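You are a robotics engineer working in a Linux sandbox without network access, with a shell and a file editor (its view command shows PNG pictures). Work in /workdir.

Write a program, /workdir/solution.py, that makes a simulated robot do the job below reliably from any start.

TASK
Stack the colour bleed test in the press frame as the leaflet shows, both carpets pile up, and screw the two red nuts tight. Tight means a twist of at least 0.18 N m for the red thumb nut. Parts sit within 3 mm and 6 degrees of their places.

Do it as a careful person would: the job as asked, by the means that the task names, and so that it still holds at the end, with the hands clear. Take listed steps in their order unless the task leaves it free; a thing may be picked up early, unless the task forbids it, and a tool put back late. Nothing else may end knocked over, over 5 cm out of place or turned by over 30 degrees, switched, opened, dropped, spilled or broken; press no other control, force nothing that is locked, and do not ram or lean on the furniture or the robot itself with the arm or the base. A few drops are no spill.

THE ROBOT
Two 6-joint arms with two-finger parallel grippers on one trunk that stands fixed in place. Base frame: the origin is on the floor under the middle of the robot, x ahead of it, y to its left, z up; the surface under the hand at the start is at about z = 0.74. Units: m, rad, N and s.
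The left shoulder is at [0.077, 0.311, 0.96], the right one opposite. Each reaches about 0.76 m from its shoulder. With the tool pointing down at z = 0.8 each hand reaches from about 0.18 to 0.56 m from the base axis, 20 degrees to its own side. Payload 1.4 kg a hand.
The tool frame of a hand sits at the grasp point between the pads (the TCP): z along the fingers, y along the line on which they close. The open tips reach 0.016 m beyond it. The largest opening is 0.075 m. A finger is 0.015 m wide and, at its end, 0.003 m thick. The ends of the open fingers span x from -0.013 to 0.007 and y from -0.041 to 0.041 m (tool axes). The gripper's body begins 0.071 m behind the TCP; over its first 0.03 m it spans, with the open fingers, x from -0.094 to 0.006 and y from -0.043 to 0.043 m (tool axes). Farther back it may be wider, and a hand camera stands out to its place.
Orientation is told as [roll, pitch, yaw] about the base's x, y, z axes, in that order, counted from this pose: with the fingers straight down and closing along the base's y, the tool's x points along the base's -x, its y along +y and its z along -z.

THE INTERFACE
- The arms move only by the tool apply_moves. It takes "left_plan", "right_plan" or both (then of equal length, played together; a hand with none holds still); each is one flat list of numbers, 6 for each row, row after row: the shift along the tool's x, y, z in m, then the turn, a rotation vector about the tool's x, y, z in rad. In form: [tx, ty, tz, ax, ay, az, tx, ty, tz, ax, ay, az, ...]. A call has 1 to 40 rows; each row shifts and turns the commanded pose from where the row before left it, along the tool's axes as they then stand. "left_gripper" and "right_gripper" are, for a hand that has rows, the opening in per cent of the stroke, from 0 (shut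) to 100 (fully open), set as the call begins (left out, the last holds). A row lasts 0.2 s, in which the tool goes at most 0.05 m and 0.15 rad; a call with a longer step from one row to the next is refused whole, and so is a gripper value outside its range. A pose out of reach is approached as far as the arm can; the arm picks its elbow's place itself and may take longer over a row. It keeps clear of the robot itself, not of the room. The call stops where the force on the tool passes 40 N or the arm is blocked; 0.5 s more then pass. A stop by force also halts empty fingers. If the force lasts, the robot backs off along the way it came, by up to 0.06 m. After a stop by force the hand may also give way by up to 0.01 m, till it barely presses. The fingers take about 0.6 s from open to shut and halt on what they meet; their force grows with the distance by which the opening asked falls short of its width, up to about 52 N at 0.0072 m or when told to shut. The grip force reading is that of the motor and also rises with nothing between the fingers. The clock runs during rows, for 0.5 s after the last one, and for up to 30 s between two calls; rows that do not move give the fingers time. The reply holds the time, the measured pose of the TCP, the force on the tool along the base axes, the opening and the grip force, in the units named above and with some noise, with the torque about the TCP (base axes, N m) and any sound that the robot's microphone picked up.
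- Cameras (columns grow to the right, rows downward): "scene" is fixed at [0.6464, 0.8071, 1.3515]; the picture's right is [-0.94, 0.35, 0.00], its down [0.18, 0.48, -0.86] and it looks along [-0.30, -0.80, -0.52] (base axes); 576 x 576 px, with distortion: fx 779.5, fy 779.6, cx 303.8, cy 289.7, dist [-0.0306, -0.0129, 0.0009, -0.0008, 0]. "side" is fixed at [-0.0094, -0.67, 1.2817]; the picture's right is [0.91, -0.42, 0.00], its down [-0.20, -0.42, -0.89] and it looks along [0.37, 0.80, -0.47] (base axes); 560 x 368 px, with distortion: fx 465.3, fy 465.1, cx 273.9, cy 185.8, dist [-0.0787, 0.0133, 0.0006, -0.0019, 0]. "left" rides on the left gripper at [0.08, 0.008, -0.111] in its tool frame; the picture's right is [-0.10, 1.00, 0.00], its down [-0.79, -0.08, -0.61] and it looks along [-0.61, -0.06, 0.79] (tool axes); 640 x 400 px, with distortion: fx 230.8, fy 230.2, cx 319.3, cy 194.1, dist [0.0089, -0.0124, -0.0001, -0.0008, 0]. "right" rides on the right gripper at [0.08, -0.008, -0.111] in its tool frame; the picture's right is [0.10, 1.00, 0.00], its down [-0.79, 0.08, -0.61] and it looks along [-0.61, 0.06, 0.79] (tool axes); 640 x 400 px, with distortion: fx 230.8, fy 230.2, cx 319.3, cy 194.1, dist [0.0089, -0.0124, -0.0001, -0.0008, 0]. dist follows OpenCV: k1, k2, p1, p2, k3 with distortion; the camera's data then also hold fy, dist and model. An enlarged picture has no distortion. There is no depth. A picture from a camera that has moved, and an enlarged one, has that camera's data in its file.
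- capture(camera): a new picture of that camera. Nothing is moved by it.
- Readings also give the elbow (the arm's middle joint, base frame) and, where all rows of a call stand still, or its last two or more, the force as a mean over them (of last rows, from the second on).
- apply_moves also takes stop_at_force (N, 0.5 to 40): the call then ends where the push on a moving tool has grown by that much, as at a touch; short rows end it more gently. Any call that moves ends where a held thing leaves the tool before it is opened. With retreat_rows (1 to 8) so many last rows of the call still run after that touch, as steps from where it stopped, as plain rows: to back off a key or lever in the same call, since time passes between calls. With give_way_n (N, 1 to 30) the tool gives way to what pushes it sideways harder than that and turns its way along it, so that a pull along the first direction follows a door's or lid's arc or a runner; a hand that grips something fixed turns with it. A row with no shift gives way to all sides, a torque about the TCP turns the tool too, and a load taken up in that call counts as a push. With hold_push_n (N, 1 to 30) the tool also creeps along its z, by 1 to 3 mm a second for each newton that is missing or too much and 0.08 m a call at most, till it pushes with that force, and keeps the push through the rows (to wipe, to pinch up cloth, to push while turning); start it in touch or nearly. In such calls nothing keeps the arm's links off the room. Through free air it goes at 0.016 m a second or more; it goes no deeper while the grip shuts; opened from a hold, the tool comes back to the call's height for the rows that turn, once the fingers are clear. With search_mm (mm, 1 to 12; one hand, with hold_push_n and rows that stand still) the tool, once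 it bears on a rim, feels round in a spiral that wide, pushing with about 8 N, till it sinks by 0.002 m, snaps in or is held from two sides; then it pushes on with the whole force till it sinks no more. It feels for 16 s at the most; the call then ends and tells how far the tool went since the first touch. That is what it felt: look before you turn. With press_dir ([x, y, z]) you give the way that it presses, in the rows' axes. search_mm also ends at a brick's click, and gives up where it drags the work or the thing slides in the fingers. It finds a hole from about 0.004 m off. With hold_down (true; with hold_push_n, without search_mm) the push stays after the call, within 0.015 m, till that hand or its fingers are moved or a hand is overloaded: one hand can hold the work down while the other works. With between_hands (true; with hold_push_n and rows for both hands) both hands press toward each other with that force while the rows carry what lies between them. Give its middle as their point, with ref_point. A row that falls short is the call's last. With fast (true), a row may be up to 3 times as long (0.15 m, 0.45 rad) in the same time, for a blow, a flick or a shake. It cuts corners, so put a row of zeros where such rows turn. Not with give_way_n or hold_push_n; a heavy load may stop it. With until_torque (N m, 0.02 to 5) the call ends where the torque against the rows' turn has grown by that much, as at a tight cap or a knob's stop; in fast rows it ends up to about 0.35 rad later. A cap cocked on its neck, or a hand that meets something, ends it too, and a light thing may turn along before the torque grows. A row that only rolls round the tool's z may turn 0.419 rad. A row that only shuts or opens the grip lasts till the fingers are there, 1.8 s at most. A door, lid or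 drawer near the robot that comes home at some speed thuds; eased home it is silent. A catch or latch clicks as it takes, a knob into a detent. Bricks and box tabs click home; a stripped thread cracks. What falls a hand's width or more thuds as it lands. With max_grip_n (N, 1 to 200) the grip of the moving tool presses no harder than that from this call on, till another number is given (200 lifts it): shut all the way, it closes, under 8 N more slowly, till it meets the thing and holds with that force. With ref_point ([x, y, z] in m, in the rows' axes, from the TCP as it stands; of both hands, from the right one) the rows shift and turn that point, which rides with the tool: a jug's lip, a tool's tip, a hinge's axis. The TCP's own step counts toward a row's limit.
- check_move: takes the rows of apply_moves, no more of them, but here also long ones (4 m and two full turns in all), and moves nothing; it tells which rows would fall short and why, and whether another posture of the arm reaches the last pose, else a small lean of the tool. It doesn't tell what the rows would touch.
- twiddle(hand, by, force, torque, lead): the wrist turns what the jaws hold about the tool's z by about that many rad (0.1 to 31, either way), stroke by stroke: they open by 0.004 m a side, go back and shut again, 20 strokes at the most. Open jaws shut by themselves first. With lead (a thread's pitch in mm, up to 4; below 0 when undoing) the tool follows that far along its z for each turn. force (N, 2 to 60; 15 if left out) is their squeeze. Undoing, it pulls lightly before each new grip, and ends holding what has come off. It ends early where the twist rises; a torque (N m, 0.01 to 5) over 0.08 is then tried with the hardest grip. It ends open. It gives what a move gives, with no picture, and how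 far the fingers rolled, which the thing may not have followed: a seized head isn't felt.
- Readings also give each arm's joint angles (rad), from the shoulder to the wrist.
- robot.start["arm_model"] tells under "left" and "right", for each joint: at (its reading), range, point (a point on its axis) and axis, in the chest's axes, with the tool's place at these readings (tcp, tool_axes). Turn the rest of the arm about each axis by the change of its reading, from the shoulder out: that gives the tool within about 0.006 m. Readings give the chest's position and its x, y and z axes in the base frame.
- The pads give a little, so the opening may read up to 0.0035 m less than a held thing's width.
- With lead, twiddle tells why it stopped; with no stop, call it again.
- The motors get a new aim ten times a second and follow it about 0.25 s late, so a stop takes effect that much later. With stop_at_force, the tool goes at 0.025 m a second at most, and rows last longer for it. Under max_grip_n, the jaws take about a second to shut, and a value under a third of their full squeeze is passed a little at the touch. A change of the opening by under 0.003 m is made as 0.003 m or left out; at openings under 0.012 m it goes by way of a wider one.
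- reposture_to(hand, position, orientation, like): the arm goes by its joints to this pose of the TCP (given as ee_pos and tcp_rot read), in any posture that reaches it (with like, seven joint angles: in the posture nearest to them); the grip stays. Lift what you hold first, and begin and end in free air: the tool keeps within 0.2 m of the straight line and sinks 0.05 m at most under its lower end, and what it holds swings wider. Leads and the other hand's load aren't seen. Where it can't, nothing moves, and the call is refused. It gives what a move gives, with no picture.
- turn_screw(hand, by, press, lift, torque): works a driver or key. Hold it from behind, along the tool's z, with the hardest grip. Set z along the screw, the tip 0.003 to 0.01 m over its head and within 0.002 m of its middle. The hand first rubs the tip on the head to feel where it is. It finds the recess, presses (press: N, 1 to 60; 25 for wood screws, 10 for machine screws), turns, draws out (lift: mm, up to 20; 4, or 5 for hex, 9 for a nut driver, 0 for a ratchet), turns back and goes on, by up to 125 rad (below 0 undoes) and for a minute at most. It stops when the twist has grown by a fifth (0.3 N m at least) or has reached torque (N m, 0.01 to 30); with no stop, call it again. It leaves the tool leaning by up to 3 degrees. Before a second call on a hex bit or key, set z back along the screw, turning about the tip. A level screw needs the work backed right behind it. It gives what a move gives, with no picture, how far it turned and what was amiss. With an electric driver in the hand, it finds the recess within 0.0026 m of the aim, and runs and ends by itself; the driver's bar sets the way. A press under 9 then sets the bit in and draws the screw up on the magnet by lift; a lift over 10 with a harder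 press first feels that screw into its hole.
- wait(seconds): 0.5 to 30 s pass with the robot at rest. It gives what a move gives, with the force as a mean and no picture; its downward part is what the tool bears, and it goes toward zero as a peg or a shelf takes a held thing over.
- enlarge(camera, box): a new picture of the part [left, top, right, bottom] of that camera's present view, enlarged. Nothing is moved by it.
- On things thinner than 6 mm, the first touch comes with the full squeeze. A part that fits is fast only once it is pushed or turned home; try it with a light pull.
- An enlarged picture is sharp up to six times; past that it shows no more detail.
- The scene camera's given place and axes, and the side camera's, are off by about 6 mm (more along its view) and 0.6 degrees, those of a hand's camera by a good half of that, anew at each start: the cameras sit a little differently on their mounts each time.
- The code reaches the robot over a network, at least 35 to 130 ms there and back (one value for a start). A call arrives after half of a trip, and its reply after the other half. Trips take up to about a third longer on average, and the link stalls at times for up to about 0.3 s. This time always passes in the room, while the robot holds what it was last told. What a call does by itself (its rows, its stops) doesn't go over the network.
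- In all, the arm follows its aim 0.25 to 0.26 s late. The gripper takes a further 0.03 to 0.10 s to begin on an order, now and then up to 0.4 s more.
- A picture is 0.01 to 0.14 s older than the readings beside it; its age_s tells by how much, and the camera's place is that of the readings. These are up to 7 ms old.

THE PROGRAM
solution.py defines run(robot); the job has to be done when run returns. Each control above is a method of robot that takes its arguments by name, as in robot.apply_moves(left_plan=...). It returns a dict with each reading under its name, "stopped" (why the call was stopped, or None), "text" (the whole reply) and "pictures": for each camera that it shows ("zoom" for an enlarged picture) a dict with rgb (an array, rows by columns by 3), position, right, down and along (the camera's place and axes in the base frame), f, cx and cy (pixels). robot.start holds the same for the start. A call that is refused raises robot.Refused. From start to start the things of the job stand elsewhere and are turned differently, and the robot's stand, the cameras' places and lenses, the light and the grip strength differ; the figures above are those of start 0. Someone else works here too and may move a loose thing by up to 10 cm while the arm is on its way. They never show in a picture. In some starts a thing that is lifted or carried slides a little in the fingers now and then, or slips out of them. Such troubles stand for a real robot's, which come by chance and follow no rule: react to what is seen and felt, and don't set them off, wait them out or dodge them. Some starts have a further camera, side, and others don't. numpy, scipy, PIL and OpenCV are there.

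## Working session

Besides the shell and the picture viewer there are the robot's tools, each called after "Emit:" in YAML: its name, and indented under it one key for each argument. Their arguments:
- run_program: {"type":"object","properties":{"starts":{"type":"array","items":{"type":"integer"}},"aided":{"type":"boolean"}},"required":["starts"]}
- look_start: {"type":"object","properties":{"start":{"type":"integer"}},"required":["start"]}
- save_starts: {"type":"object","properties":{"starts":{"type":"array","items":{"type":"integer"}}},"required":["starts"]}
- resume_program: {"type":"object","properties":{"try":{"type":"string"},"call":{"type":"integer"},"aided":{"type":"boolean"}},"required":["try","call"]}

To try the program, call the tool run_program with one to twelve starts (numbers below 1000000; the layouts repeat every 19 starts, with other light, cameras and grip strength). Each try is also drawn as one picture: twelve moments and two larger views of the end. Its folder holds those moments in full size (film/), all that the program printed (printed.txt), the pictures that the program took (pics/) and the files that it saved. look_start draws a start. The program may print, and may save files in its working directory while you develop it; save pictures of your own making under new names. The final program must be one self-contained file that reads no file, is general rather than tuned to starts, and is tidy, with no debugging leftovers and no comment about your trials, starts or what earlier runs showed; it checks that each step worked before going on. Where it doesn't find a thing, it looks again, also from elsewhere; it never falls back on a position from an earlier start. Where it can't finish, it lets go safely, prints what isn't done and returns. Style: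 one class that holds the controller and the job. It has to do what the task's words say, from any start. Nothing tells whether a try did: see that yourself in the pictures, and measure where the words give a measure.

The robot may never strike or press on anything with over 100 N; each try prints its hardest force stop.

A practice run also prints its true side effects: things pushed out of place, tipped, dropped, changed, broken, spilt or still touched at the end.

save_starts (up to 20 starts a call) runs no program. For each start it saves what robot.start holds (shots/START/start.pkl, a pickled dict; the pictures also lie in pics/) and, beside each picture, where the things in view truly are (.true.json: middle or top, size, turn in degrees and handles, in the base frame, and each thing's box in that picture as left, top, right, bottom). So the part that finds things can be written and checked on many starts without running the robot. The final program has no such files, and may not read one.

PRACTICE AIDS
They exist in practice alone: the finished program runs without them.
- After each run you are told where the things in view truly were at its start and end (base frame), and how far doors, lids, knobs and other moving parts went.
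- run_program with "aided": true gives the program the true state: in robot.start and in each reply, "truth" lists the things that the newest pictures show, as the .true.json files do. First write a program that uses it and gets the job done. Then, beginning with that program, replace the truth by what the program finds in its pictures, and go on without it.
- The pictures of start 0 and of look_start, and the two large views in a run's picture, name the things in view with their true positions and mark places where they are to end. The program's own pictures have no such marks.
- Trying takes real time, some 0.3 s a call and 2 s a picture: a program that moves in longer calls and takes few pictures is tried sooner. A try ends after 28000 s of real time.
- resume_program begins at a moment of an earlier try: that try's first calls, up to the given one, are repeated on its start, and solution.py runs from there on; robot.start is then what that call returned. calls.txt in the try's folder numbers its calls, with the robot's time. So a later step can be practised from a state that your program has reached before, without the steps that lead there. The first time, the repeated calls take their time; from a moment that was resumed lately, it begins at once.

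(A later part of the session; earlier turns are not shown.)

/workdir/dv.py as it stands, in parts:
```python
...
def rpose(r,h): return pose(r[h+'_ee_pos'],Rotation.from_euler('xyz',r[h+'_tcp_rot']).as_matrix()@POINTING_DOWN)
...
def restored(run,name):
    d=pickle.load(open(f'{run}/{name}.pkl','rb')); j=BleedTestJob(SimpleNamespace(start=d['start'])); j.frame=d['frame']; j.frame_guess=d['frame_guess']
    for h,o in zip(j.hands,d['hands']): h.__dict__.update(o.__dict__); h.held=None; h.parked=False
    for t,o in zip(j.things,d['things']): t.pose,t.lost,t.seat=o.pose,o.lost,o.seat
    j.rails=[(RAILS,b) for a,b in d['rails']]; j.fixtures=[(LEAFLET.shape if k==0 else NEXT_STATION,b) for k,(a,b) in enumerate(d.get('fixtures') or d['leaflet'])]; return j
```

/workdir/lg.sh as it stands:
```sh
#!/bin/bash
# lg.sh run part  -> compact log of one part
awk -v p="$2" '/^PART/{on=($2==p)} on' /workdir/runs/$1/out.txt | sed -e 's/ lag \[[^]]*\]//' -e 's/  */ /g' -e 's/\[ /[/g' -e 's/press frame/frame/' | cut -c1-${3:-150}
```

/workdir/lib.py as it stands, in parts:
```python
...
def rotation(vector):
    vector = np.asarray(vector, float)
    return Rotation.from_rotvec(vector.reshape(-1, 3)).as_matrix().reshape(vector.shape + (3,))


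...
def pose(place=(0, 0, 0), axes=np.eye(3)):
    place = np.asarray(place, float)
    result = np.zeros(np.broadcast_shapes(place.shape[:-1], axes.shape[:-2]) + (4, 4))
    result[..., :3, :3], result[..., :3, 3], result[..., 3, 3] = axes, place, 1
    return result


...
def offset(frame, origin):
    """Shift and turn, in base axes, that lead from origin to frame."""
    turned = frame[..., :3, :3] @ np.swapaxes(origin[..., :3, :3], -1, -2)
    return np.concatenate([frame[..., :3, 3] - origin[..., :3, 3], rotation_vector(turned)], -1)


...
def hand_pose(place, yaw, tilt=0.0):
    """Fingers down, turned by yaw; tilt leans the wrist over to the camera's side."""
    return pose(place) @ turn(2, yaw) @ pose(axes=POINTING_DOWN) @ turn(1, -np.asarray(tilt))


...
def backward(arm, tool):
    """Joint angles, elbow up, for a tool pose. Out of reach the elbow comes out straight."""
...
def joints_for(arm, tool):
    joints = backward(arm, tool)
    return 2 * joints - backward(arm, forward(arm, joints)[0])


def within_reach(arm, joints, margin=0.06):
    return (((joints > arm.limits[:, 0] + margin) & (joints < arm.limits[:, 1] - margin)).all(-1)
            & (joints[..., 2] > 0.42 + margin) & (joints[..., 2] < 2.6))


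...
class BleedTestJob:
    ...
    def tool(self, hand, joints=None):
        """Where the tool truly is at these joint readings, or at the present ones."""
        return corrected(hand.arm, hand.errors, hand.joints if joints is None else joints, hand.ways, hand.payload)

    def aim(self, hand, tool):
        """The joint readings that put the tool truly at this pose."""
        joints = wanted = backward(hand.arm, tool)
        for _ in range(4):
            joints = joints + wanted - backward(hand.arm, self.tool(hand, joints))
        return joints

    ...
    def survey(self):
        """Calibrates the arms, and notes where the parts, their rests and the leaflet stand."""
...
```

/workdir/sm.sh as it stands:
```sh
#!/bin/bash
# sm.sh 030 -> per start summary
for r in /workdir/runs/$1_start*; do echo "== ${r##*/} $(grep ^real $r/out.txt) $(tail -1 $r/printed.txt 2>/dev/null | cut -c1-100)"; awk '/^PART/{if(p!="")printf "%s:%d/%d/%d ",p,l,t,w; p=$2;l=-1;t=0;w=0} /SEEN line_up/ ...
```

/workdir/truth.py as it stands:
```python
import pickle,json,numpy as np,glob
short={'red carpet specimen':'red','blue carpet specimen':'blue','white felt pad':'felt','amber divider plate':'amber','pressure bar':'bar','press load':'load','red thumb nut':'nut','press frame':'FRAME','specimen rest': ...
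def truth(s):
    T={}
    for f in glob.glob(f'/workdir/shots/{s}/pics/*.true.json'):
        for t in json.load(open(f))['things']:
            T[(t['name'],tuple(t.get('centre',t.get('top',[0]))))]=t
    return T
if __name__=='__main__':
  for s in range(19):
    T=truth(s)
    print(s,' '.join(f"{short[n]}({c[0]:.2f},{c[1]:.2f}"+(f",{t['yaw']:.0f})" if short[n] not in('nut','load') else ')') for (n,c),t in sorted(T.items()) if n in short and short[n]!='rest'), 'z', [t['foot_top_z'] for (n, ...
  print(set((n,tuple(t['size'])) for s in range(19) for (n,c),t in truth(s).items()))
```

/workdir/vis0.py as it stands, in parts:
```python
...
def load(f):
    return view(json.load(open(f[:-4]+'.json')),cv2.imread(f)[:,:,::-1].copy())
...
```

```bash
cd /workdir; ./sm.sh 031 | cut -c1-200
```

```text
== 031_start1008 real 1749 cpu 141 sim 1440.9 calls 779 The test is stacked and both thumb nuts are tight.
0:3/1/0 1:2/1/0 2:2/1/0 3:3/1/0 4:2/1/0 5:2/1/0 6:2/1/0 7:3/1/1 8:2/1/0 
 P0 DROP 110 red carpet 5/40 [-0.061 0.235 0.082]
 P0 REGROUP 113 Trouble('the red carpet slipped out of the fingers')
 P0 TRUTH FOUND red carpet true [-61. 235. 17.] -83.0 0 mine-true [ 0.3 -0.2 -0.5] yaw -82.8 tilt 0.0
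 P3 DROP 277 blue carpet 21/31 [ 0.011 -0.04 0.117]
 P3 REGROUP 280 Trouble('the blue carpet slipped out of the fingers')
 P3 TRUTH FOUND blue carpet true [ 60. -27. 15.] -104.0 17 mine-true [ 3.5 -0.4 -5.5] yaw -104.5 tilt 18.4
 P6 DROP 450 press load 7/43 [ 0.066 -0.305 0.089]
 P6 REGROUP 453 Trouble('the press load slipped out of the fingers')
== 031_start1011 real 1756 cpu 186 sim 1542.5 calls 775 The test is stacked and both thumb nuts are tight.
0:1/1/0 1:2/1/0 2:2/1/0 3:2/1/0 4:4/1/0 5:3/1/0 6:2/1/0 7:3/1/0 8:2/1/0 
 P0 DROP 108 red carpet 10/42 [-0.069 0.231 0.12 ]
 P0 REGROUP 111 Trouble('the red carpet slipped out of the fingers')
 P0 TRUTH FOUND red carpet true [-67. 230. 17.] -108.0 0 mine-true [ 0.2 0.1 -2.3] yaw -108.7 tilt 0.0
 P3 DROP 284 blue carpet 19/40 [ 0.021 -0.146 0.124]
 P3 REGROUP 287 Trouble('the blue carpet slipped out of the fingers')
 P3 TRUTH FOUND blue carpet true [ 20. -145. 5.] -82.0 0 mine-true [-1. -0.4 0.6] yaw -81.5 tilt 0.1
 P6 DROP 456 press load 5/32 [-0.114 -0.18 0.068]
 P6 REGROUP 459 Trouble('the press load slipped out of the fingers')
 P6 TRUTH FOUND press load true [-135. -150. 31.] -112.0 0 mine-true [ 1. -0. -1.6] yaw -89.8 tilt 0.4
== 031_start1012 real 1034 cpu 153 sim 836.1 calls 515 Not done: the white felt is not in its place. Left to do: white felt, pressure bar, press load, thum
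0:3/1/0 1:3/1/0 2:2/1/0 3:2/1/0 
 P1 DROP 167 white felt 8/34 [-0.086 0.167 0.113]
 P1 REGROUP 170 Trouble('the white felt slipped out of the fingers')
 P1 TRUTH FOUND white felt true [-77. 176. 15.] -94.0 0 mine-true [-0.3 -1.5 2.6] yaw -93.9 tilt 0.1
 P4 DROP 334 white felt 19/29 [0.004 0.039 0.116]
 P4 REGROUP 337 Trouble('the white felt slipped out of the fingers')
 P4 TRUTH FOUND white felt true [81. 95. 13.] -38.0 153 mine-true [ 3.6 1.2 -14.5] yaw -37.9 tilt 0.3
 P4 REGROUP 357 Trouble('the fingers did not close on the white felt')
 P4 REGROUP 399 Trouble('the white felt is nowhere to be seen')
 P4 TRUTH FOUND white felt true [ 1. -1. 28.] -90.0 0 mine-true [-129. -17.2 -19. ] yaw -127.0 tilt 0.3
 P4 REGROUP 454 Trouble('the white felt is not seen in the fingers')
 P4 REGROUP 466 Trouble('the white felt is not seen in the fingers')
 P4 REGROUP 473 Trouble('the white felt slipped out of the fingers')
 P4 TRUTH FOUND white felt true [ 1. -1. 28.] -90.0 0 mine-true [-174.7 -188.4 -16.9] yaw -137.3 tilt 0.1
 P4 REGROUP 497 Trouble('the right hand was stopped on its way')
 P4 REGROUP 502 Trouble('the right hand was stopped on its way')
== 031_start1014 real 1617 cpu 141 sim 1419.7 calls 758 The test is stacked and both thumb nuts are tight.
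0:4/1/0 1:2/1/1 2:2/1/0 3:3/1/1 4:2/1/0 5:3/1/1 6:2/1/0 7:2/1/1 8:1/1/0 
 P0 DROP 106 red carpet 13/36 [-0.043 0.16 0.12 ]
 P0 REGROUP 109 Trouble('the red carpet slipped out of the fingers')
 P0 TRUTH FOUND red carpet true [-44. 158. 16.] -81.0 13 mine-true [-1.1 -0.4 0.4] yaw -81.7 tilt 10.5
 P3 DROP 275 blue carpet 21/43 [ 0.022 -0.139 0.139]
 P3 REGROUP 278 Trouble('the blue carpet slipped out of the fingers')
 P3 TRUTH FOUND blue carpet true [ 24. -137. 5.] 10.0 0 mine-true [ 0.1 -1.4 -2.1] yaw -169.7 tilt 0.1
 P6 DROP 449 press load 30/40 [-0.036 -0.05 0.119]
 P6 REGROUP 452 Trouble('the press load slipped out of the fingers')
 P6 TRUTH FOUND press load true [-67. -50. 31.] 126.0 0 mine-true [-0.5 -0.5 -1.9] yaw -88.9 tilt 0.1
== 031_start1015 real 1600 cpu 145 sim 1404.2 calls 769 The test is stacked and both thumb nuts are tight.
0:2/1/1 1:2/1/0 2:2/1/0 3:3/1/0 4:2/1/0 5:4/2/1 6:2/1/0 7:3/1/0 8:2/1/0 
 P1 DROP 149 white felt 11/37 [-0.01 0.18 0.139]
 P1 REGROUP 152 Trouble('the white felt slipped out of the fingers')
 P1 TRUTH FOUND white felt true [ -9. 179. 15.] -98.0 0 mine-true [-0.4 0.8 -0.1] yaw -98.3 tilt 0.1
 P4 DROP 309 white felt 16/32 [0.043 0.091 0.109]
 P4 REGROUP 312 Trouble('the white felt slipped out of the fingers')
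 P4 TRUTH FOUND white felt true [44. 94. 36.] -92.0 25 mine-true [ 0.1 -2.2 -0.4] yaw -90.7 tilt 23.8
 P7 DROP 482 thumb nut 20/38 [ 0.083 -0.025 0.147]
 P7 REGROUP 485 Trouble('the thumb nut slipped out of the fingers')
 P7 TRUTH FOUND thumb nut true [ 84. -22. 10.] 37.0 0 mine-true [-1.1 -0.8 0.7] yaw -89.9 tilt 0.3
== 031_start1018 real 1082 cpu 141 sim 1019.5 calls 659 Not done: the thumb nut is not in its place. Left to do: thumb nut, thumb nut, tightening the nuts.
0:3/1/0 1:2/1/0 2:1/1/0 3:3/1/0 4:3/1/0 5:3/1/0 6:3/1/0 
 P1 DROP 161 white felt 19/38 [0.007 0.134 0.119]
 P1 REGROUP 164 Trouble('the white felt slipped out of the fingers')
 P1 TRUTH FOUND white felt true [ 4. 134. 11.] -71.0 9 mine-true [-0.8 0.6 2.4] yaw -69.4 tilt 0.1
 P4 DROP 313 white felt 16/42 [0.045 0.196 0.113]
 P4 REGROUP 316 Trouble('the white felt slipped out of the fingers')
 P4 TRUTH FOUND white felt true [ 42. 199. 10.] -68.0 8 mine-true [ 0. -2.3 3.4] yaw -69.6 tilt 0.1
 P5 REGROUP 386 Trouble('the pressure bar slipped out of the fingers')
 P5 TRUTH FOUND pressure bar true [-193. 44. 14.] -94.0 0 mine-true [-1.5 0.3 0.5] yaw -94.1 tilt 0.2
 P7 DROP 514 thumb nut 28/38 [-0.016 0.037 0.148]
 P7 REGROUP 517 Trouble('the thumb nut slipped out of the fingers')
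 P7 TRUTH FOUND thumb nut true [-177. 10. 12.] -133.0 57 mine-true [-0.4 -2.5 -4.3] yaw -88.9 tilt 0.4
 P7 REGROUP 552 Trouble('the thumb nut is not where it was')
 P7 TRUTH FOUND thumb nut true [-177. 10. 12.] -133.0 57 mine-true [ 0.2 -2.9 -3.4] yaw -89.0 tilt 0.4
 P7 REGROUP 569 Trouble('the thumb nut is not where it was')
 P7 TRUTH FOUND thumb nut true [-177. 10. 12.] -133.0 57 mine-true [-0.3 -3. -3.2] yaw -89.0 tilt 0.4
 P7 REGROUP 586 Trouble('the thumb nut is not where it was')
 P7 TRUTH FOUND thumb nut true [-177. 10. 12.] -133.0 57 mine-true [-0.3 -3. -3.7] yaw -89.0 tilt 0.4
 P7 REGROUP 604 Trouble('the thumb nut is not where it was')
 P7 TRUTH FOUND thumb nut true [-177. 10. 12.] -133.0 57 mine-true [ 0. -2.8 -3.4] yaw -89.0 tilt 0.4
 P7 REGROUP 621 Trouble('the thumb nut is not where it was')
 P7 TRUTH FOUND thumb nut true [-177. 10. 12.] -133.0 57 mine-true [-0.5 -1.3 -4.3] yaw -89.0 tilt 0.4
 P7 REGROUP 635 Trouble('the thumb nut is not where it was')
 P7 TRUTH FOUND thumb nut true [-177. 10. 12.] -133.0 57 mine-true [-0.2 -3.2 -3.7] yaw -89.0 tilt 0.4
 P7 REGROUP 653 Trouble('the thumb nut is not where it was')
== 031_start1020 real 1566 cpu 126 sim 1296.7 calls 738 The test is stacked and both thumb nuts are tight.
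0:3/1/0 1:1/1/0 2:2/1/0 3:2/1/0 4:2/1/0 5:3/1/0 6:1/1/0 7:2/1/0 8:1/1/1 
 P0 DROP 108 red carpet 18/38 [-0.033 0.135 0.129]
 P0 REGROUP 111 Trouble('the red carpet slipped out of the fingers')
 P0 TRUTH FOUND red carpet true [-32. 134. 22.] -74.0 2 mine-true [ 1. 1.7 -3.8] yaw -74.5 tilt 0.0
 P3 DROP 271 blue carpet 9/38 [-0.002 -0.229 0.117]
 P3 REGROUP 274 Trouble('the blue carpet slipped out of the fingers')
 P3 TRUTH FOUND blue carpet true [ -5. -228. 17.] -80.0 0 mine-true [-0. -0. -1.6] yaw -80.1 tilt 0.0
 P6 DROP 444 press load 1/30 [-0.191 -0.16 0.036]
 P6 REGROUP 447 Trouble('the press load slipped out of the fingers')
 P6 TRUTH FOUND press load true [-204. -163. 31.] 90.0 0 mine-true [-2. -0.9 -0.7] yaw -91.2 tilt 0.6
== 031_start1022 real 1217 cpu 213 sim 1036.6 calls 603 Not done: the pressure bar is not in its place. Left to do: pressure bar, press load, thumb nut, thu
0:3/1/0 1:2/1/0 2:3/1/0 3:2/1/0 4:2/1/0 
 P2 DROP 203 amber plate 0/37 [-0.05 -0.214 0.038]
 P2 REGROUP 206 Trouble('the amber plate slipped out of the fingers')
 P2 TRUTH FOUND amber plate true [ -48. -214. 15.] -98.0 0 mine-true [ 0. -0.2 0.8] yaw -98.0 tilt 0.1
 P5 DROP 372 pressure bar 25/33 [-0.046 0.041 0.11 ]
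 P5 REGROUP 375 Trouble('the pressure bar slipped out of the fingers')
 P5 REGROUP 406 Trouble('the pressure bar is nowhere to be seen')
 P5 REGROUP 438 Trouble('the pressure bar is nowhere to be seen')
 P5 REGROUP 471 Trouble('the pressure bar is nowhere to be seen')
 P5 REGROUP 504 Trouble('the pressure bar is nowhere to be seen')
 P5 REGROUP 536 Trouble('the pressure bar is nowhere to be seen')
 P5 REGROUP 568 Trouble('the pressure bar is nowhere to be seen')
 P5 REGROUP 600 Trouble('the pressure bar is nowhere to be seen')
== 031_start1024 real 1267 cpu 184 sim 1226.9 calls 751 Not done: the thumb nut is not in its place. Left to do: thumb nut, thumb nut, tightening the nuts.
0:4/1/0 1:3/1/0 2:3/1/0 3:2/1/0 4:2/1/0 5:3/1/0 6:1/1/0 
 P1 DROP 167 white felt 10/37 [0.022 0.202 0.116]
 P1 REGROUP 170 Trouble('the white felt slipped out of the fingers')
 P1 TRUTH FOUND white felt true [ 16. 202. 15.] -63.0 0 mine-true [-0.7 0.7 0.1] yaw -63.1 tilt 0.1
 P4 DROP 346 white felt 9/41 [0.083 0.241 0.112]
 P4 REGROUP 349 Trouble('the white felt slipped out of the fingers')
 P4 TRUTH FOUND white felt true [ 76. 244. 15.] -67.0 0 mine-true [ 1.2 -1.4 -1.2] yaw -66.8 tilt 0.2
 P7 DROP 504 thumb nut 13/43 [-0.074 -0.143 0.152]
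 P7 REGROUP 507 Trouble('the thumb nut slipped out of the fingers')
 P7 TRUTH FOUND thumb nut true [-127. 47. 13.] -143.0 90 mine-true [-4.1 0.7 -4.4] yaw -88.7 tilt 0.2
 P7 REGROUP 519 Trouble('the thumb nut is not where it was')
 P7 TRUTH FOUND thumb nut true [-127. 47. 13.] -143.0 90 mine-true [-2.4 1.4 -4.3] yaw -88.6 tilt 0.2
 P7 REGROUP 558 Trouble('the thumb nut is not where it was')
 P7 TRUTH FOUND thumb nut true [-127. 47. 13.] -143.0 90 mine-true [-2.2 1.6 -4.3] yaw -88.6 tilt 0.2
 P7 REGROUP 596 Trouble('the thumb nut is not where it was')
 P7 TRUTH FOUND thumb nut true [-127. 47. 13.] -143.0 90 mine-true [-2.7 1.6 -4.3] yaw -88.6 tilt 0.2
 P7 REGROUP 633 Trouble('the thumb nut is not where it was')
 P7 TRUTH FOUND thumb nut true [-127. 47. 13.] -143.0 90 mine-true [-2.6 2. -4.3] yaw -88.6 tilt 0.2
 P7 REGROUP 670 Trouble('the thumb nut is not where it was')
 P7 TRUTH FOUND thumb nut true [-127. 47. 13.] -143.0 90 mine-true [-2.4 1.5 -4.3] yaw -88.6 tilt 0.2
 P7 REGROUP 708 Trouble('the thumb nut is not where it was')
 P7 TRUTH FOUND thumb nut true [-127. 47. 13.] -143.0 90 mine-true [-2.1 1.6 -4.3] yaw -88.6 tilt 0.2
 P7 REGROUP 745 Trouble('the thumb nut is not where it was')
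== 031_start1025 real 437 cpu 52 sim 400.8 calls 268 Not done: the amber plate is not in its place. Left to do: amber plate, blue carpet, white felt, pre
0:1/1/0 1:2/1/0 
 P2 DROP 198 amber plate 25/36 [ 0.025 -0.039 0.118]
 P2 REGROUP 201 Trouble('the amber plate slipped out of the fingers')
 P2 TRUTH FOUND amber plate true [ 71. -18. 3.] -90.0 0 mine-true [-2.2 -2.6 -0.4] yaw -90.7 tilt 0.1
 P2 REGROUP 209 Trouble('no hand can bring the amber plate to its place')
 P2 REGROUP 216 Trouble('the right hand was stopped on its way')
 P2 REGROUP 223 Trouble('the right hand was stopped on its way')
 P2 REGROUP 230 Trouble('the right hand was stopped on its way')
 P2 REGROUP 237 Trouble('the right hand was stopped on its way')
 P2 REGROUP 244 Trouble('the right hand was stopped on its way')
 P2 TRUTH FOUND amber plate true [ 71. -18. 3.] -90.0 0 mine-true [-4.8 -1.3 7.6] yaw -90.5 tilt 0.1
 P2 REGROUP 262 Trouble('the fingers did not close on the amber plate')
== 031_start12 real 1481 cpu 155 sim 1297.3 calls 681 The test is stacked and both thumb nuts are tight.
0:2/1/0 1:1/1/0 2:2/1/0 3:1/1/0 4:3/1/0 5:3/1/0 6:2/1/0 7:2/1/0 8:1/1/0 
== 031_start2 real 1618 cpu 134 sim 1386.5 calls 783 The test is stacked and both thumb nuts are tight.
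0:2/1/0 1:6/1/0 2:3/1/0 3:3/1/0 4:2/1/1 5:3/1/0 6:6/1/0 7:3/1/0 8:3/1/0 
```

```bash
cd /workdir; cat vs.py; cat dv.py; ls runs; ls runs/031_start1025 | grep -v '^v' | head -40
```

```text
import sys
from dv import *
run=sys.argv[1]; ns=[int(a) for a in sys.argv[2:] if a.isdigit()]; opt=dict(a.split('=') for a in sys.argv[2:] if '=' in a)
V={d['n']:d for d in views(run)} if opt.get('raw') else None
import os
if os.path.exists('view/a.png'): os.remove('view/a.png')
sheet([label(cv2.imdecode(V[n]['jpg'],1),n) if V else cv2.imread(f'{run}/v{n:04d}.jpg')[:,:,::-1] for n in ns],cols=int(opt.get('c',2)),scale=float(opt.get('s',1)))
import json,pickle,glob,sys,time
import lib
from lib import *
np.set_printoptions(precision=4,suppress=True,linewidth=200)
def loadpic(f):
    p=json.load(open(f[:-4]+'.json')); p['rgb']=cv2.imread(f)[:,:,::-1].copy(); return p
def rpose(r,h): return pose(r[h+'_ee_pos'],Rotation.from_euler('xyz',r[h+'_tcp_rot']).as_matrix()@POINTING_DOWN)
def dots(v,line,im=None,k=1,col=None):
    if im is None: im=cv2.resize(v.rgb,None,fx=k,fy=k,interpolation=cv2.INTER_CUBIC)
    for i,u in enumerate(line.spots):
        c=col or ((0,255,0) if not hasattr(line,'support') or line.support[i]>.5 else (255,0,255))
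        cv2.circle(im,tuple((((u+.5)*k-.5)*16).astype(int)),12,c,-1,cv2.LINE_AA,4)
    return im
def label(im,t):
    im=np.ascontiguousarray(im); cv2.putText(im,str(t),(3,14),0,.5,(0,0,0),3); cv2.putText(im,str(t),(3,14),0,.5,(255,255,0),1); return im
def sheet(ims,out='/workdir/view/a.png',cols=3,scale=1):
    h=max(i.shape[0] for i in ims);w=max(i.shape[1] for i in ims)
    M=np.zeros((h*((len(ims)+cols-1)//cols),w*cols,3),np.uint8)
    for k,i in enumerate(ims): M[k//cols*h:k//cols*h+i.shape[0],k%cols*w:k%cols*w+i.shape[1]]=i
    if scale!=1: M=cv2.resize(M,None,fx=scale,fy=scale,interpolation=cv2.INTER_AREA)
    cv2.imwrite(out,M[:,:,::-1])
def views(run): return pickle.load(open(run+'/views.pkl','rb'))
def toview(d,camera=None):
    v=prepared(dict(rgb=cv2.imdecode(d['jpg'],1),f=d['focal'][0],fy=d['focal'][1],cx=d['centre'][0],cy=d['centre'][1]),d['camera'] if camera is None else camera,[]); return v
def jobof(run,name='state'):
    j=BleedTestJob.__new__(BleedTestJob); j.__dict__.update(pickle.load(open(f'{run}/{name}.pkl','rb'))); return j
import truth as _truth
def true_things(s,frame):
    """truth of layout s in my frame: list of (kind,pose of foot)"""
    T=_truth.truth(s%19); Fc=[c for n,c in T if n=='press frame'][0]; M=frame@inverse(pose([Fc[0],Fc[1],.74])); out=[]
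    for (n,c),t in T.items():
        k=_truth.short.get(n,n)
        if k in('red','blue','felt','amber','bar','load','nut','leaflet'): out.append((k,M@pose([c[0],c[1],t['foot_top_z'][0]])@turn(2,np.radians(t['yaw']+90))))
    return out
def recal(j,d):
    h=j.hands[d['hand']=='right']; tool=corrected(h.arm,h.errors,d['joints'],d['ways'],d['payload']); v=toview(d,tool@h.mount); v.blinds=[j.trunk,(hand_shape(d['opening'],.0015),tool)]; return v
def restored(run,name):
    d=pickle.load(open(f'{run}/{name}.pkl','rb')); j=BleedTestJob(SimpleNamespace(start=d['start'])); j.frame=d['frame']; j.frame_guess=d['frame_guess']
    for h,o in zip(j.hands,d['hands']): h.__dict__.update(o.__dict__); h.held=None; h.parked=False
    for t,o in zip(j.things,d['things']): t.pose,t.lost,t.seat=o.pose,o.lost,o.seat
    j.rails=[(RAILS,b) for a,b in d['rails']]; j.fixtures=[(LEAFLET.shape if k==0 else NEXT_STATION,b) for k,(a,b) in enumerate(d.get('fixtures') or d['leaflet'])]; return j
001_start0
003_start0
004_start0
005_start0
006_start0
006_start12
006_start15
006_start2
007_start0
007_start2
008_start2
009_start2
009_start5
010_start0
010_start1
010_start12
010_start15
010_start2
010_start3
010_start4
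010_start5
010_start6
010_start7
010_start8
010_start9
011_start0
011_start1
011_start10
012_start0
012_start1
012_start10
013_start0
014_start0
015_start0
016_start0
017_start0
018_start0
019_start0
020_start0
021_start0
022_start0
023_start1
023_start11
023_start12
023_start15
023_start2
023_start3
023_start4
023_start5
023_start6
023_start7
023_start8
023_start9
024_start0
025_start1
025_start11
025_start12
025_start4
026_start11
027_start11
028_start11
029_start11
030_start0
030_start10
030_start12
030_start14
030_start15
030_start16
030_start2
030_start3
030_start5
030_start6
030_start7
030_start9
031_start1008
031_start1011
031_start1012
031_start1014
031_start1015
031_start1018
031_start1020
031_start1022
031_start1024
031_start1025
031_start12
031_start2
calls.txt
film
film.png
log.pkl
out.txt
p0.pkl
p1.pkl
pics
printed.txt
s209.pkl
s216.pkl
s223.pkl
s230.pkl
s237.pkl
s244.pkl
s252.pkl
solution.py
survey.pkl
```

```bash
cd /workdir; ./lg.sh 031_start1018 5 200 | head -30; echo; ./lg.sh 031_start1025 2 260 | grep -v '^ fit' | head -50
```

```text
PART 5 pressure bar 372 540.5
 PICK left cost 1.1 yaw -96 tilt 14 shift [0. 0.0032 0.0303]
 fit [377] pressure bar 0.87 [184] [-0.3 -1. 0.4 -0.1 0. 6.1]
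 step pick 378 err [2.6 -3.1 3. -5.2 -4.8 -0.7] 
 fit [380] pressure bar 0.86 [179] [-0.3 0.1 -0.2 -0.1 0. 0.3]
 step pick 381 err [0.9 -2.6 1.7 -4.8 -4.4 1. ] 
 step pick 382 err [-0.7 -0.8 0.1 -3.5 -2.6 -1.1] 
 step pick 383 err [-1.7 0.6 -0.3 3.9 3.6 -1.3] 
 squeeze 384 0.0093 34.1
 !! 385 apply_moves ['stopped in row 6 (left hand): the held thing left the tool; the commanded pose is now the measured one']
 REGROUP 386 Trouble('the pressure bar slipped out of the fingers')
 squeeze 389 0.0139 0.0
 fit [395, 399] pressure bar 0.74 [152, 273] [-0.4 2. 1.6 -0. 0.1 13.2]
 fit [395, 399] pressure bar 0.75 [154, 275] [-1. 2.2 2.4 -7.9 49.1 10.1]
 fit [395, 399] pressure bar 0.74 [154, 275] [-5.6 4.9 2.7 -6.8 47.7 7. ]
 fit [395, 399] pressure bar 0.72 [157, 275] [-5.9 4.9 -27.1 -2. 56.7 7.3]
 fit [395, 399] pressure bar 0.49 [201, 193] [-7.7 2.7 -20.6 -113.6 -47.2 31. ]
 fit [395, 399] pressure bar 0.44 [159, 172] [-10. -16.5 -12. -66.6 -81.6 -76.5]
 TRUTH FOUND pressure bar true [-193. 44. 14.] -94.0 0 mine-true [-1.5 0.3 0.5] yaw -94.1 tilt 0.2
 PICK left cost 1.1 yaw -95 tilt 15 shift [0. 0.0032 0.0303]
 fit [402] pressure bar 0.87 [183] [0.8 0.4 -1.1 -0.1 0. -0.8]
 step pick 403 err [2.1 -1.1 1. -4.3 -5.2 4.9] 
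 fit [405] pressure bar 0.86 [172] [-0.2 -0.1 -0.3 -0.1 0. 0.1]
 step pick 406 err [1.9 -2.5 1.6 -3.8 -4.8 3. ] 
 step pick 407 err [-0.4 0.3 -1.2 0.5 -1.3 0.4] 
 step pick 408 err [-0.5 -0. 0.3 2.2 0.2 2.7] 
 squeeze 409 0.0093 33.7
 WITNESS 412 True [-262. -97. 261.]
 fit [414] frame 0.87 [39] [0.4 0.5 0.4 -1.6 -1.4 1.3]
 fit [416] frame 0.82 [409] [-0.4 -0.6 -0.1 -2. 0.5 -1.8]

PART 2 amber plate 185 247.3
 PICK right cost 1.3 yaw 107 tilt 5 shift [-0. -0.0004 0.014 ]
 step pick 190 err [0.9 1.7 1.3 2.7 -2.5 8.6] 
 step pick 193 err [0.4 1.1 1.7 -0.6 0.5 6.8] 
 step pick 194 err [0.9 -0.3 0.4 1.3 -4.4 -0.8] 
 step pick 195 err [0.1 -0.9 -0.8 -0.5 -2.2 -5.3] 
 squeeze 196 0.0435 16.5
 DROP 198 amber plate 25/36 [0.025 -0.039 0.118]
 squeeze 199 0.0495 0.1
 REGROUP 201 Trouble('the amber plate slipped out of the fingers')
 TRUTH FOUND amber plate true [71. -18. 3.] -90.0 0 mine-true [-2.2 -2.6 -0.4] yaw -90.7 tilt 0.1
 REGROUP 209 Trouble('no hand can bring the amber plate to its place')
 REGROUP 216 Trouble('the right hand was stopped on its way')
 REGROUP 223 Trouble('the right hand was stopped on its way')
 REGROUP 230 Trouble('the right hand was stopped on its way')
 REGROUP 237 Trouble('the right hand was stopped on its way')
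 REGROUP 244 Trouble('the right hand was stopped on its way')
 TRUTH FOUND amber plate true [71. -18. 3.] -90.0 0 mine-true [-4.8 -1.3 7.6] yaw -90.5 tilt 0.1
 PICK right cost 2.1 yaw 88 tilt 9 shift [-0. -0.0018 0.018 ]
 step pick 256 err [0.8 0.5 5.2 -1.9 -4.9 -2.4] 
 step pick 259 err [2.5 1.1 3.7 5. -11.2 5.2] 
 step pick 260 err [3. 1.4 9.2 5.4 -9.6 5.3] 
 step pick 261 err [2.4 1.4 11.9 5.1 -10.1 0.6] 
 squeeze 262 0.0 32.1
 REGROUP 262 Trouble('the fingers did not close on the amber plate')
 squeeze 266 0.0141 0.0
real 437 cpu 52 sim 400.8 calls 268
```

View /workdir/runs/031_start1025/film.png

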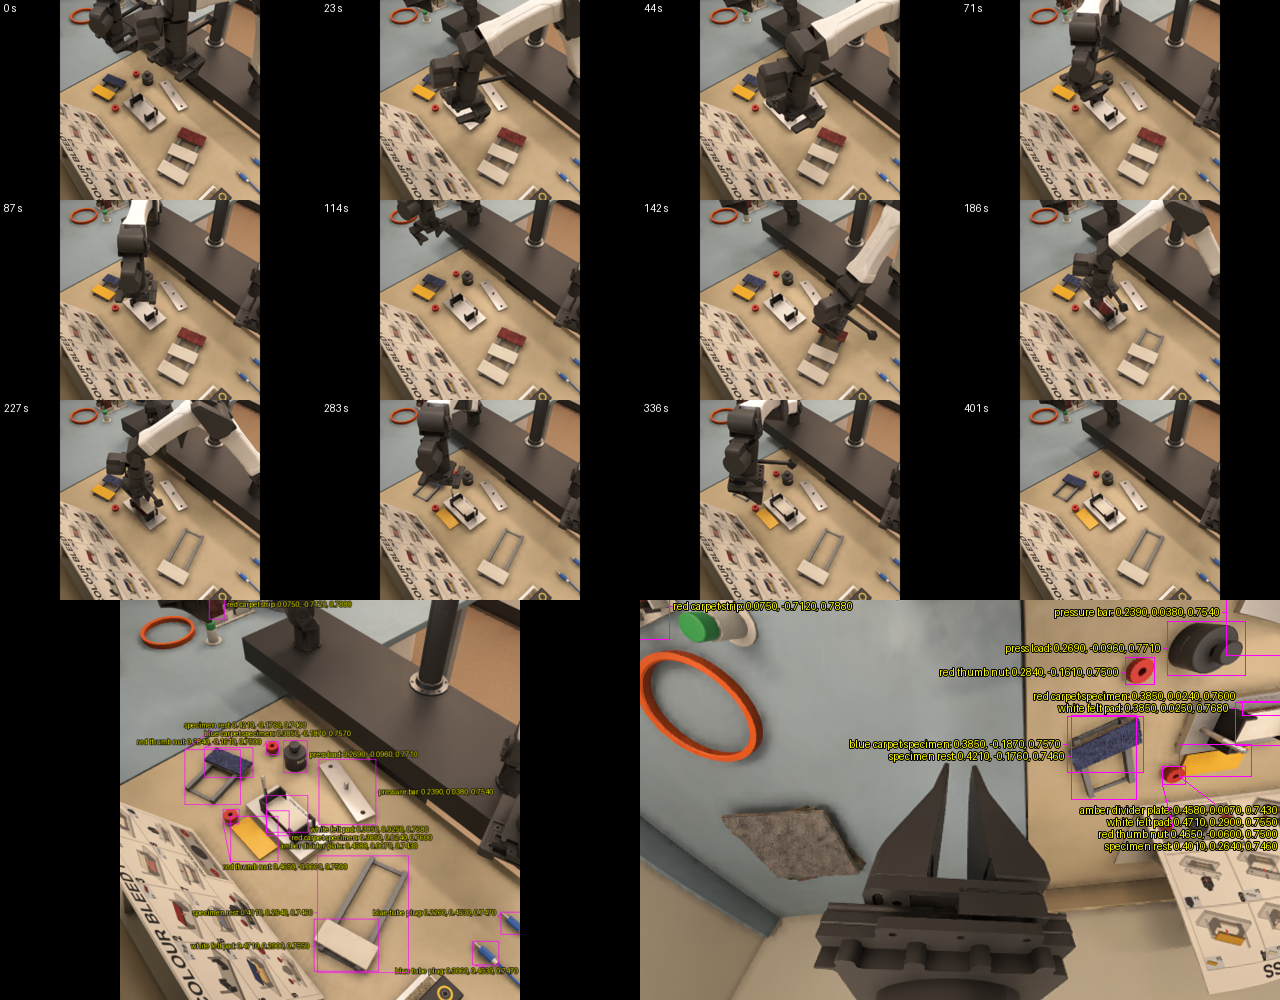

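```bash
cd /workdir; cat > t43.py <<'E'
from dv import *
run='runs/031_start1025'; L=pickle.load(open(run+'/log.pkl','rb'))
for i in range(200,224):
    n,k,r=L[i]; h='right'
    print(i+1,n,{a:(len(b)//6 if 'plan' in a else b) for a,b in k.items()},r.get('right_ee_pos'),r.get('right_joint angles'),r.get('right_force'),r.get('stopped'))
j=restored(run,'s209'); print(j.hands[1].arm.limits)
E
python t43.py | cut -c1-230
```

```text
201 apply_moves {'right_plan': 1, 'right_gripper': 0.0} [0.4005, 0.0, 0.875] [0.752, 0.745, 0.0, 1.204, 1.047, 1.461, -0.808] [0.2, 0.4, 0.4] None
202 wait {'seconds': 0.5} [0.4005, 0.0, 0.875] [0.752, 0.745, 0.0, 1.204, 1.047, 1.461, -0.808] [0.9, 0.5, 1.0] None
203 wait {'seconds': 0.5} [0.4005, 0.0, 0.875] [0.752, 0.745, 0.0, 1.204, 1.047, 1.461, -0.808] [0.6, -0.7, 0.5] None
204 apply_moves {'right_plan': 10, 'right_gripper': 100.0} [0.4144, 0.013, 0.9349] [0.703, 0.873, 0.0, 0.74, 1.335, 1.522, 0.045] [-2.1, -2.3, -0.7] None
205 wait {'seconds': 0.5} [0.4144, 0.013, 0.9349] [0.703, 0.873, 0.0, 0.74, 1.335, 1.522, 0.045] [-2.9, -2.1, -0.9] None
206 capture {'camera': 'right'} None None None None
207 apply_moves {'right_plan': 13, 'right_gripper': 100.0} [0.404, 0.0028, 0.9323] [0.674, 0.668, 0.0, 1.108, 1.23, 1.693, 1.321] [0.1, 0.1, -0.7] None
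208 wait {'seconds': 0.5} [0.4039, 0.0029, 0.9324] [0.674, 0.668, 0.0, 1.108, 1.23, 1.693, 1.321] [0.6, -0.2, -1.4] None
209 capture {'camera': 'right'} None None None None
210 wait {'seconds': 0.5} [0.4042, 0.0025, 0.9329] [0.674, 0.667, 0.0, 1.108, 1.23, 1.693, 1.321] [0.7, 0.2, -0.6] None
211 wait {'seconds': 0.5} [0.4042, 0.0025, 0.9329] [0.674, 0.667, 0.0, 1.108, 1.23, 1.693, 1.321] [0.2, 0.1, -0.6] None
212 apply_moves {'right_plan': 13, 'right_gripper': 100.0} [0.4474, 0.0178, 0.9342] [0.668, 0.948, 0.0, 0.611, 1.311, 1.529, 0.056] [2.7, 1.8, 0.6] None
213 wait {'seconds': 0.5} [0.4491, 0.0191, 0.9401] [0.668, 0.948, 0.0, 0.586, 1.319, 1.531, 0.058] [-3.2, -2.6, -1.5] None
214 wait {'seconds': 0.5} [0.4491, 0.0191, 0.9401] [0.668, 0.948, 0.0, 0.586, 1.319, 1.531, 0.058] [-3.6, -2.7, -1.6] None
215 capture {'camera': 'right'} None None None None
216 apply_moves {'right_plan': 13, 'right_gripper': 100.0} [0.4735, 0.039, 0.9387] [0.646, 0.97, 0.0, 0.567, 1.34, 1.696, 1.33] [4.8, 4.1, 1.3] None
217 wait {'seconds': 0.5} [0.4722, 0.0386, 0.9362] [0.648, 0.972, 0.0, 0.574, 1.34, 1.695, 1.33] [1.9, 1.2, -0.8] None
218 wait {'seconds': 0.5} [0.4722, 0.0386, 0.9362] [0.648, 0.972, 0.0, 0.574, 1.34, 1.695, 1.33] [1.7, 1.8, -0.9] None
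219 apply_moves {'right_plan': 14, 'right_gripper': 100.0} [0.4497, 0.0172, 0.938] [0.665, 0.951, 0.0, 0.59, 1.319, 1.529, 0.059] [-1.9, -1.2, -1.3] None
220 wait {'seconds': 0.5} [0.4496, 0.017, 0.9359] [0.665, 0.955, 0.0, 0.59, 1.319, 1.531, 0.058] [1.4, 0.5, 0.9] None
221 wait {'seconds': 0.5} [0.4496, 0.017, 0.9359] [0.665, 0.955, 0.0, 0.59, 1.319, 1.531, 0.058] [0.9, 0.5, 1.0] None
222 capture {'camera': 'right'} None None None None
223 apply_moves {'right_plan': 13, 'right_gripper': 100.0} [0.4698, 0.0424, 0.9395] [0.654, 0.967, 0.0, 0.569, 1.34, 1.691, 1.328] [-4.6, -3.0, -2.6] None
224 wait {'seconds': 0.5} [0.471, 0.0409, 0.9398] [0.651, 0.967, 0.0, 0.571, 1.34, 1.691, 1.328] [0.9, 0.9, -1.0] None
[[-2.5831  3.0194]
 [-1.5359  2.0595]
 [ 0.0349  3.0543]
 [-1.5359  1.5359]
 [ 0.0349  3.1067]
 [-2.0595  2.0595]]
```

```bash
cd /workdir; cat > t43.py <<'E'
from dv import *
run='runs/031_start1025'
j=restored(run,'s209'); h=j.hands[1]; print(h.errors.reshape(6,6)); print(h.arm.points)
for e in (.45,.5,.55,.6,.7,.8,1.):
    q=np.array([0.646, 0.97, e, 1.34, 1.696, 1.33]); T=j.tool(h,q); q2=j.aim(h,T); print(e,q2-q,(offset(j.tool(h,q2),T)*1e3).round(1), backward(h.arm,T))
place=np.array([*j.things[2].pose[:2,3],.74]); print(place)
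bearing = np.degrees(np.arctan2(*(place - h.arm.points[0])[1::-1])) * h.side
for more in range(0,31,5):
    turned = hand_pose(place, np.radians(bearing+75) * h.side, np.radians(10 + more)); sight=(.16,0,.19)
    away = turned[:3, :3] @ [sight[0], sight[1] * h.side, 1]; W=pose(away * sight[2] / away[2]) @ turned
    q = j.aim(h, W); T=j.tool(h,q); q2=j.aim(h,T); print(more,q,within_reach(h.arm,q),(offset(T,W)*1e3).round(1),(offset(j.tool(h,q2),T)*1e3).round(1))
E
python t43.py | cut -c1-230
```

```text
[[-0.0089  0.0183 -0.0042  0.086   0.0273 -0.0557]
 [-0.0048  0.0013 -0.0072  0.0048  0.0041  0.0025]
 [ 0.      0.0001 -0.0003  0.0323  0.0188 -0.0001]
 [ 0.0024  0.0012 -0.0001  0.0001  0.001   0.0001]
 [ 0.0005 -0.      0.0007 -0.0001  0.0019 -0.0008]
 [ 0.0001 -0.0004 -0.002  -0.0055 -0.0212  0.    ]]
[[ 0.0599 -0.3     0.919 ]
 [ 0.0799 -0.2999  0.9599]
 [ 0.0799 -0.3     1.2239]
 [ 0.0199 -0.2999  1.4689]
 [-0.0196 -0.3     1.5429]
 [ 0.0199 -0.2647  1.5429]]
0.45 [ 0.     -0.      0.0001 -0.      0.     -0.    ] [-0. -0. -0. -0.  0.  0.] [0.645  0.9556 0.5026 1.4127 1.7393 1.2786]
0.5 [ 0. -0.  0. -0.  0. -0.] [-0. -0. -0. -0.  0.  0.] [0.6445 0.96   0.5434 1.4154 1.7391 1.2791]
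0.55 [ 0. -0.  0. -0.  0. -0.] [-0. -0. -0. -0.  0.  0.] [0.6441 0.9632 0.5864 1.4169 1.7388 1.2795]
0.6 [ 0. -0.  0. -0.  0. -0.] [-0. -0. -0. -0.  0.  0.] [0.6436 0.9658 0.6311 1.4176 1.7386 1.2799]
0.7 [ 0. -0.  0.  0.  0. -0.] [-0. -0. -0. -0.  0.  0.] [0.6428 0.9694 0.7233 1.4174 1.7382 1.2807]
0.8 [-0.  0. -0.  0.  0. -0.] [-0. -0.  0. -0.  0.  0.] [0.642  0.9718 0.8178 1.416  1.7378 1.2815]
1.0 [-0.  0. -0.  0.  0. -0.] [-0. -0.  0. -0.  0.  0.] [0.6404 0.9751 1.0105 1.4113 1.737  1.2831]
[ 0.4382 -0.0038  0.74  ]
0 [0.6433 0.9646 0.562  1.4629 1.6959 1.3302] True [-0. -0. -0. -0.  0.  0.] [-0. -0. -0. -0.  0.  0.]
5 [0.7071 0.8824 0.7121 1.3856 1.7832 1.3903] True [-0. -0. -0. -0.  0.  0.] [-0. -0. -0. -0.  0.  0.]
10 [0.7736 0.8361 0.7974 1.3486 1.8721 1.454 ] True [-0. -0. -0. -0.  0.  0.] [-0. -0. -0. -0.  0.  0.]
15 [0.8426 0.8137 0.8431 1.3403 1.9616 1.5229] True [-0. -0. -0. -0.  0.  0.] [-0. -0. -0. -0.  0.  0.]
20 [0.9139 0.8132 0.8544 1.3597 2.0503 1.5994] True [-0. -0. -0. -0.  0.  0.] [-0. -0. -0. -0.  0.  0.]
25 [0.9876 0.8363 0.8288 1.4103 2.1364 1.6861] True [-0. -0. -0. -0.  0.  0.] [-0. -0. -0. -0.  0.  0.]
30 [1.0635 0.8891 0.754  1.501  2.2176 1.7865] False [-0. -0. -0. -0.  0.  0.] [-0. -0. -0. -0.  0.  0.]
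```

```bash
cd /workdir; cat > t43.py <<'E'
from dv import *
import glob
Q={'left':[],'right':[]}
for f in glob.glob('runs/03[01]*/log.pkl'):
    for n,k,r in pickle.load(open(f,'rb')):
        for h in Q:
            if h+'_plan' in k: Q[h].append(r[h+'_joint angles'])
for h in Q:
    q=np.array(Q[h])[:,[0,1,3,4,5,6]]; print(h,len(q),q.min(0),q.max(0)); print(np.histogram(q[:,3],np.arange(1.2,1.56,.02))[0])
    print(q[np.argsort(-q[:,3])[:60:6]])
E
python t43.py | cut -c1-230; sed -n 214,218p runs/031_start1025/calls.txt | cut -c1-400
```

```text
left 3945 [-0.524 -0.667  0.274 -0.077  0.791 -1.979] [1.66  1.426 2.599 1.511 2.293 1.958]
[ 70  90 102  57  58  92  46  39  20  15  12   7   5   5   1   1   0   0]
[[ 0.503  0.138  0.73   1.511  1.733  0.103]
 [ 0.754  1.03   0.738  1.461  1.56  -0.176]
 [ 0.925  0.691  1.101  1.429  1.55   0.014]
 [ 0.923  0.684  1.112  1.422  1.552  0.019]
 [ 0.581  1.005  0.574  1.408  1.658  0.576]
 [ 1.033  0.958  0.663  1.401  1.806  1.03 ]
 [ 0.443  0.916  0.935  1.393  1.791  1.871]
 [ 0.358  1.086  0.637  1.389  1.299 -1.349]
 [ 0.576  0.82   0.855  1.375  1.553  0.019]
 [ 0.853  0.565  1.307  1.365  1.578 -0.007]]
right 3879 [-0.546 -0.614  0.396 -0.04   0.84  -1.979] [1.602 1.372 2.594 1.518 2.407 1.648]
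[ 63  68  65 105 107 134  64  23  20  20  13  19   3   7   6   2   0   0]
[[ 0.737  0.929  0.944  1.518  1.702 -0.848]
 [ 0.396  1.185  0.447  1.482  1.304 -1.576]
 [ 0.911  1.107  0.557  1.466  1.386 -1.677]
 [ 0.691  0.963  0.658  1.44   1.618  0.686]
 [ 0.667  1.018  0.679  1.431  1.562 -0.07 ]
 [-0.511 -0.059  1.906  1.426  1.539 -0.169]
 [ 0.864  1.052  0.48   1.422  1.761  0.846]
 [ 0.909  1.019  0.56   1.408  1.525 -0.681]
 [ 0.192  1.004  0.576  1.405  1.573  0.016]
 [ 0.716  0.983  0.667  1.398  1.806  1.389]]
214 309.6 s wait
215 309.6 s capture
216 313.0 s apply_moves
217 314.0 s wait
218 315.1 s wait
```

```bash
cd /workdir; cat > t43.py <<'E'
from dv import *
run='runs/031_start1025'; L=pickle.load(open(run+'/log.pkl','rb'))
j=restored(run,'s209'); h=j.hands[1]; C=h.command
for i in range(209,224):
    n,k,r=L[i]
    if 'right_plan' in k:
        for row in np.reshape(k['right_plan'],(-1,6)): C=C@pose(row[:3],rotation(row[3:]))
        print(i+1,C[:3,3],joints_for(h.arm,C),r['right_ee_pos'],r['right_joint angles'],offset(rpose(r,'right'),C))
E
python t43.py | cut -c1-260
```

```text
212 [0.4488 0.0183 0.9373] [0.6663 0.9515 0.5905 1.3186 1.5262 0.0538] [0.4474, 0.0178, 0.9342] [0.668, 0.948, 0.0, 0.611, 1.311, 1.529, 0.056] [-0.0014 -0.0005 -0.0031 -0.0066  0.0042 -0.0023]
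216 [0.4509 0.0211 0.9368] [0.644  0.9665 0.5627 1.4632 1.6942 1.33  ] [0.4735, 0.039, 0.9387] [0.646, 0.97, 0.0, 0.567, 1.34, 1.696, 1.33] [ 0.0226  0.0179  0.0019  0.0683 -0.093   0.0021]
219 [0.4484 0.0186 0.9361] [0.6673 0.954  0.5903 1.319  1.5259 0.0538] [0.4497, 0.0172, 0.938] [0.665, 0.951, 0.0, 0.59, 1.319, 1.529, 0.059] [ 0.0013 -0.0014  0.0019 -0.0009 -0.0039 -0.0104]
223 [0.4495 0.0228 0.9368] [0.6482 0.9671 0.5615 1.4637 1.694  1.3301] [0.4698, 0.0424, 0.9395] [0.654, 0.967, 0.0, 0.569, 1.34, 1.691, 1.328] [ 0.0203  0.0196  0.0027  0.0708 -0.0904  0.0087]
```

```bash
cd /workdir; cat > t43.py <<'E'
from dv import *
for run in sorted(glob.glob('runs/03[01]_*')):
    L=pickle.load(open(run+'/log.pkl','rb')); d=pickle.load(open(run+'/survey.pkl','rb')); st=d['start']
    for hi,hn in enumerate(('left','right')):
        h=d['hands'][hi]; C=rpose(st,hn); out=[]; mx=0
        for i,(n,k,r) in enumerate(L):
            if hn+'_plan' in k:
                for row in np.reshape(k[hn+'_plan'],(-1,6)): C=C@pose(row[:3],rotation(row[3:]))
                if r['stopped']: C=rpose(r,hn); continue
                q=np.array(r[hn+'_joint angles'])[[0,1,3,4,5,6]]; c=joints_for(h.arm,C); mx=max(mx,q[3])
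                if abs(c-q).max()>.045 and q[3]>1.2: out.append((i+1,c.round(2).tolist(),(q-c).round(2).tolist()))
        print(run[5:],hn,'max j4 %.2f'%mx,'zero4 %.3f'%h.errors[3],len(out),out[:1])
E
python t43.py | cut -c1-200
```

```text
030_start0 left max j4 1.39 zero4 0.068 1 [(26, [0.72, 1.08, 0.56, 1.44, 1.54, 0.03], [-0.0, -0.01, 0.02, -0.05, 0.0, 0.0])]
030_start0 right max j4 1.44 zero4 -0.026 0 []
030_start10 left max j4 1.38 zero4 -0.032 0 []
030_start10 right max j4 1.50 zero4 0.003 0 []
030_start12 left max j4 1.26 zero4 0.084 0 []
030_start12 right max j4 1.44 zero4 0.078 1 [(52, [0.61, 1.0, 0.6, 1.47, 1.62, 0.61], [-0.0, -0.0, 0.0, -0.07, -0.0, -0.0])]
030_start14 left max j4 1.35 zero4 -0.026 0 []
030_start14 right max j4 1.43 zero4 0.014 0 []
030_start15 left max j4 1.39 zero4 -0.003 0 []
030_start15 right max j4 1.48 zero4 0.023 4 [(795, [0.4, 1.13, 0.68, 1.3, 1.74, 1.47], [0.0, -0.02, 0.05, -0.05, 0.02, -0.01])]
030_start16 left max j4 1.38 zero4 -0.032 0 []
030_start16 right max j4 1.44 zero4 -0.102 0 []
030_start2 left max j4 1.47 zero4 0.010 1 [(5, [0.8, 1.06, 0.51, 1.26, 1.88, 0.76], [-0.01, 0.03, -0.07, 0.04, -0.01, -0.01])]
030_start2 right max j4 1.41 zero4 -0.003 0 []
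030_start3 left max j4 1.39 zero4 -0.005 0 []
030_start3 right max j4 1.33 zero4 0.030 0 []
030_start5 left max j4 1.41 zero4 0.080 1 [(619, [0.9, 1.05, 0.67, 1.31, 1.74, 1.46], [-0.0, 0.04, -0.05, 0.03, -0.01, -0.0])]
030_start5 right max j4 1.47 zero4 -0.073 0 []
030_start6 left max j4 1.49 zero4 -0.010 0 []
030_start6 right max j4 1.42 zero4 0.015 0 []
030_start7 left max j4 1.41 zero4 0.022 0 []
030_start7 right max j4 1.41 zero4 0.079 0 []
030_start9 left max j4 1.46 zero4 -0.006 0 []
030_start9 right max j4 1.33 zero4 -0.002 0 []
031_start1008 left max j4 1.41 zero4 0.053 0 []
031_start1008 right max j4 1.44 zero4 0.044 0 []
031_start1011 left max j4 1.37 zero4 0.022 0 []
031_start1011 right max j4 1.49 zero4 0.022 2 [(608, [0.91, 1.15, 0.48, 1.51, 1.39, -1.69], [-0.0, -0.04, 0.08, -0.04, -0.01, 0.01])]
031_start1012 left max j4 1.38 zero4 0.083 0 []
031_start1012 right max j4 1.52 zero4 -0.068 6 [(497, [0.76, 0.99, 0.96, 1.34, 1.62, -0.85], [-0.03, -0.01, 0.02, 0.14, 0.08, 0.0])]
031_start1014 left max j4 1.46 zero4 0.017 0 []
031_start1014 right max j4 1.38 zero4 0.080 0 []
031_start1015 left max j4 1.42 zero4 -0.019 0 []
031_start1015 right max j4 1.49 zero4 -0.025 0 []
031_start1018 left max j4 1.43 zero4 0.002 0 []
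031_start1018 right max j4 1.40 zero4 0.041 0 []
031_start1020 left max j4 1.33 zero4 0.073 0 []
031_start1020 right max j4 1.43 zero4 0.009 0 []
031_start1022 left max j4 1.32 zero4 -0.003 0 []
031_start1022 right max j4 1.36 zero4 0.022 0 []
031_start1024 left max j4 1.51 zero4 -0.013 0 []
031_start1024 right max j4 1.32 zero4 0.041 0 []
031_start1025 left max j4 1.43 zero4 0.036 0 []
031_start1025 right max j4 1.35 zero4 0.086 6 [(216, [0.64, 0.97, 0.56, 1.46, 1.69, 1.33], [0.0, 0.0, 0.0, -0.12, 0.0, 0.0])]
031_start12 left max j4 1.33 zero4 0.085 0 []
031_start12 right max j4 1.43 zero4 0.079 1 [(55, [0.61, 1.0, 0.6, 1.47, 1.62, 0.61], [-0.0, -0.01, 0.02, -0.06, -0.0, -0.0])]
031_start2 left max j4 1.33 zero4 0.007 0 []
031_start2 right max j4 1.41 zero4 -0.003 0 []
```

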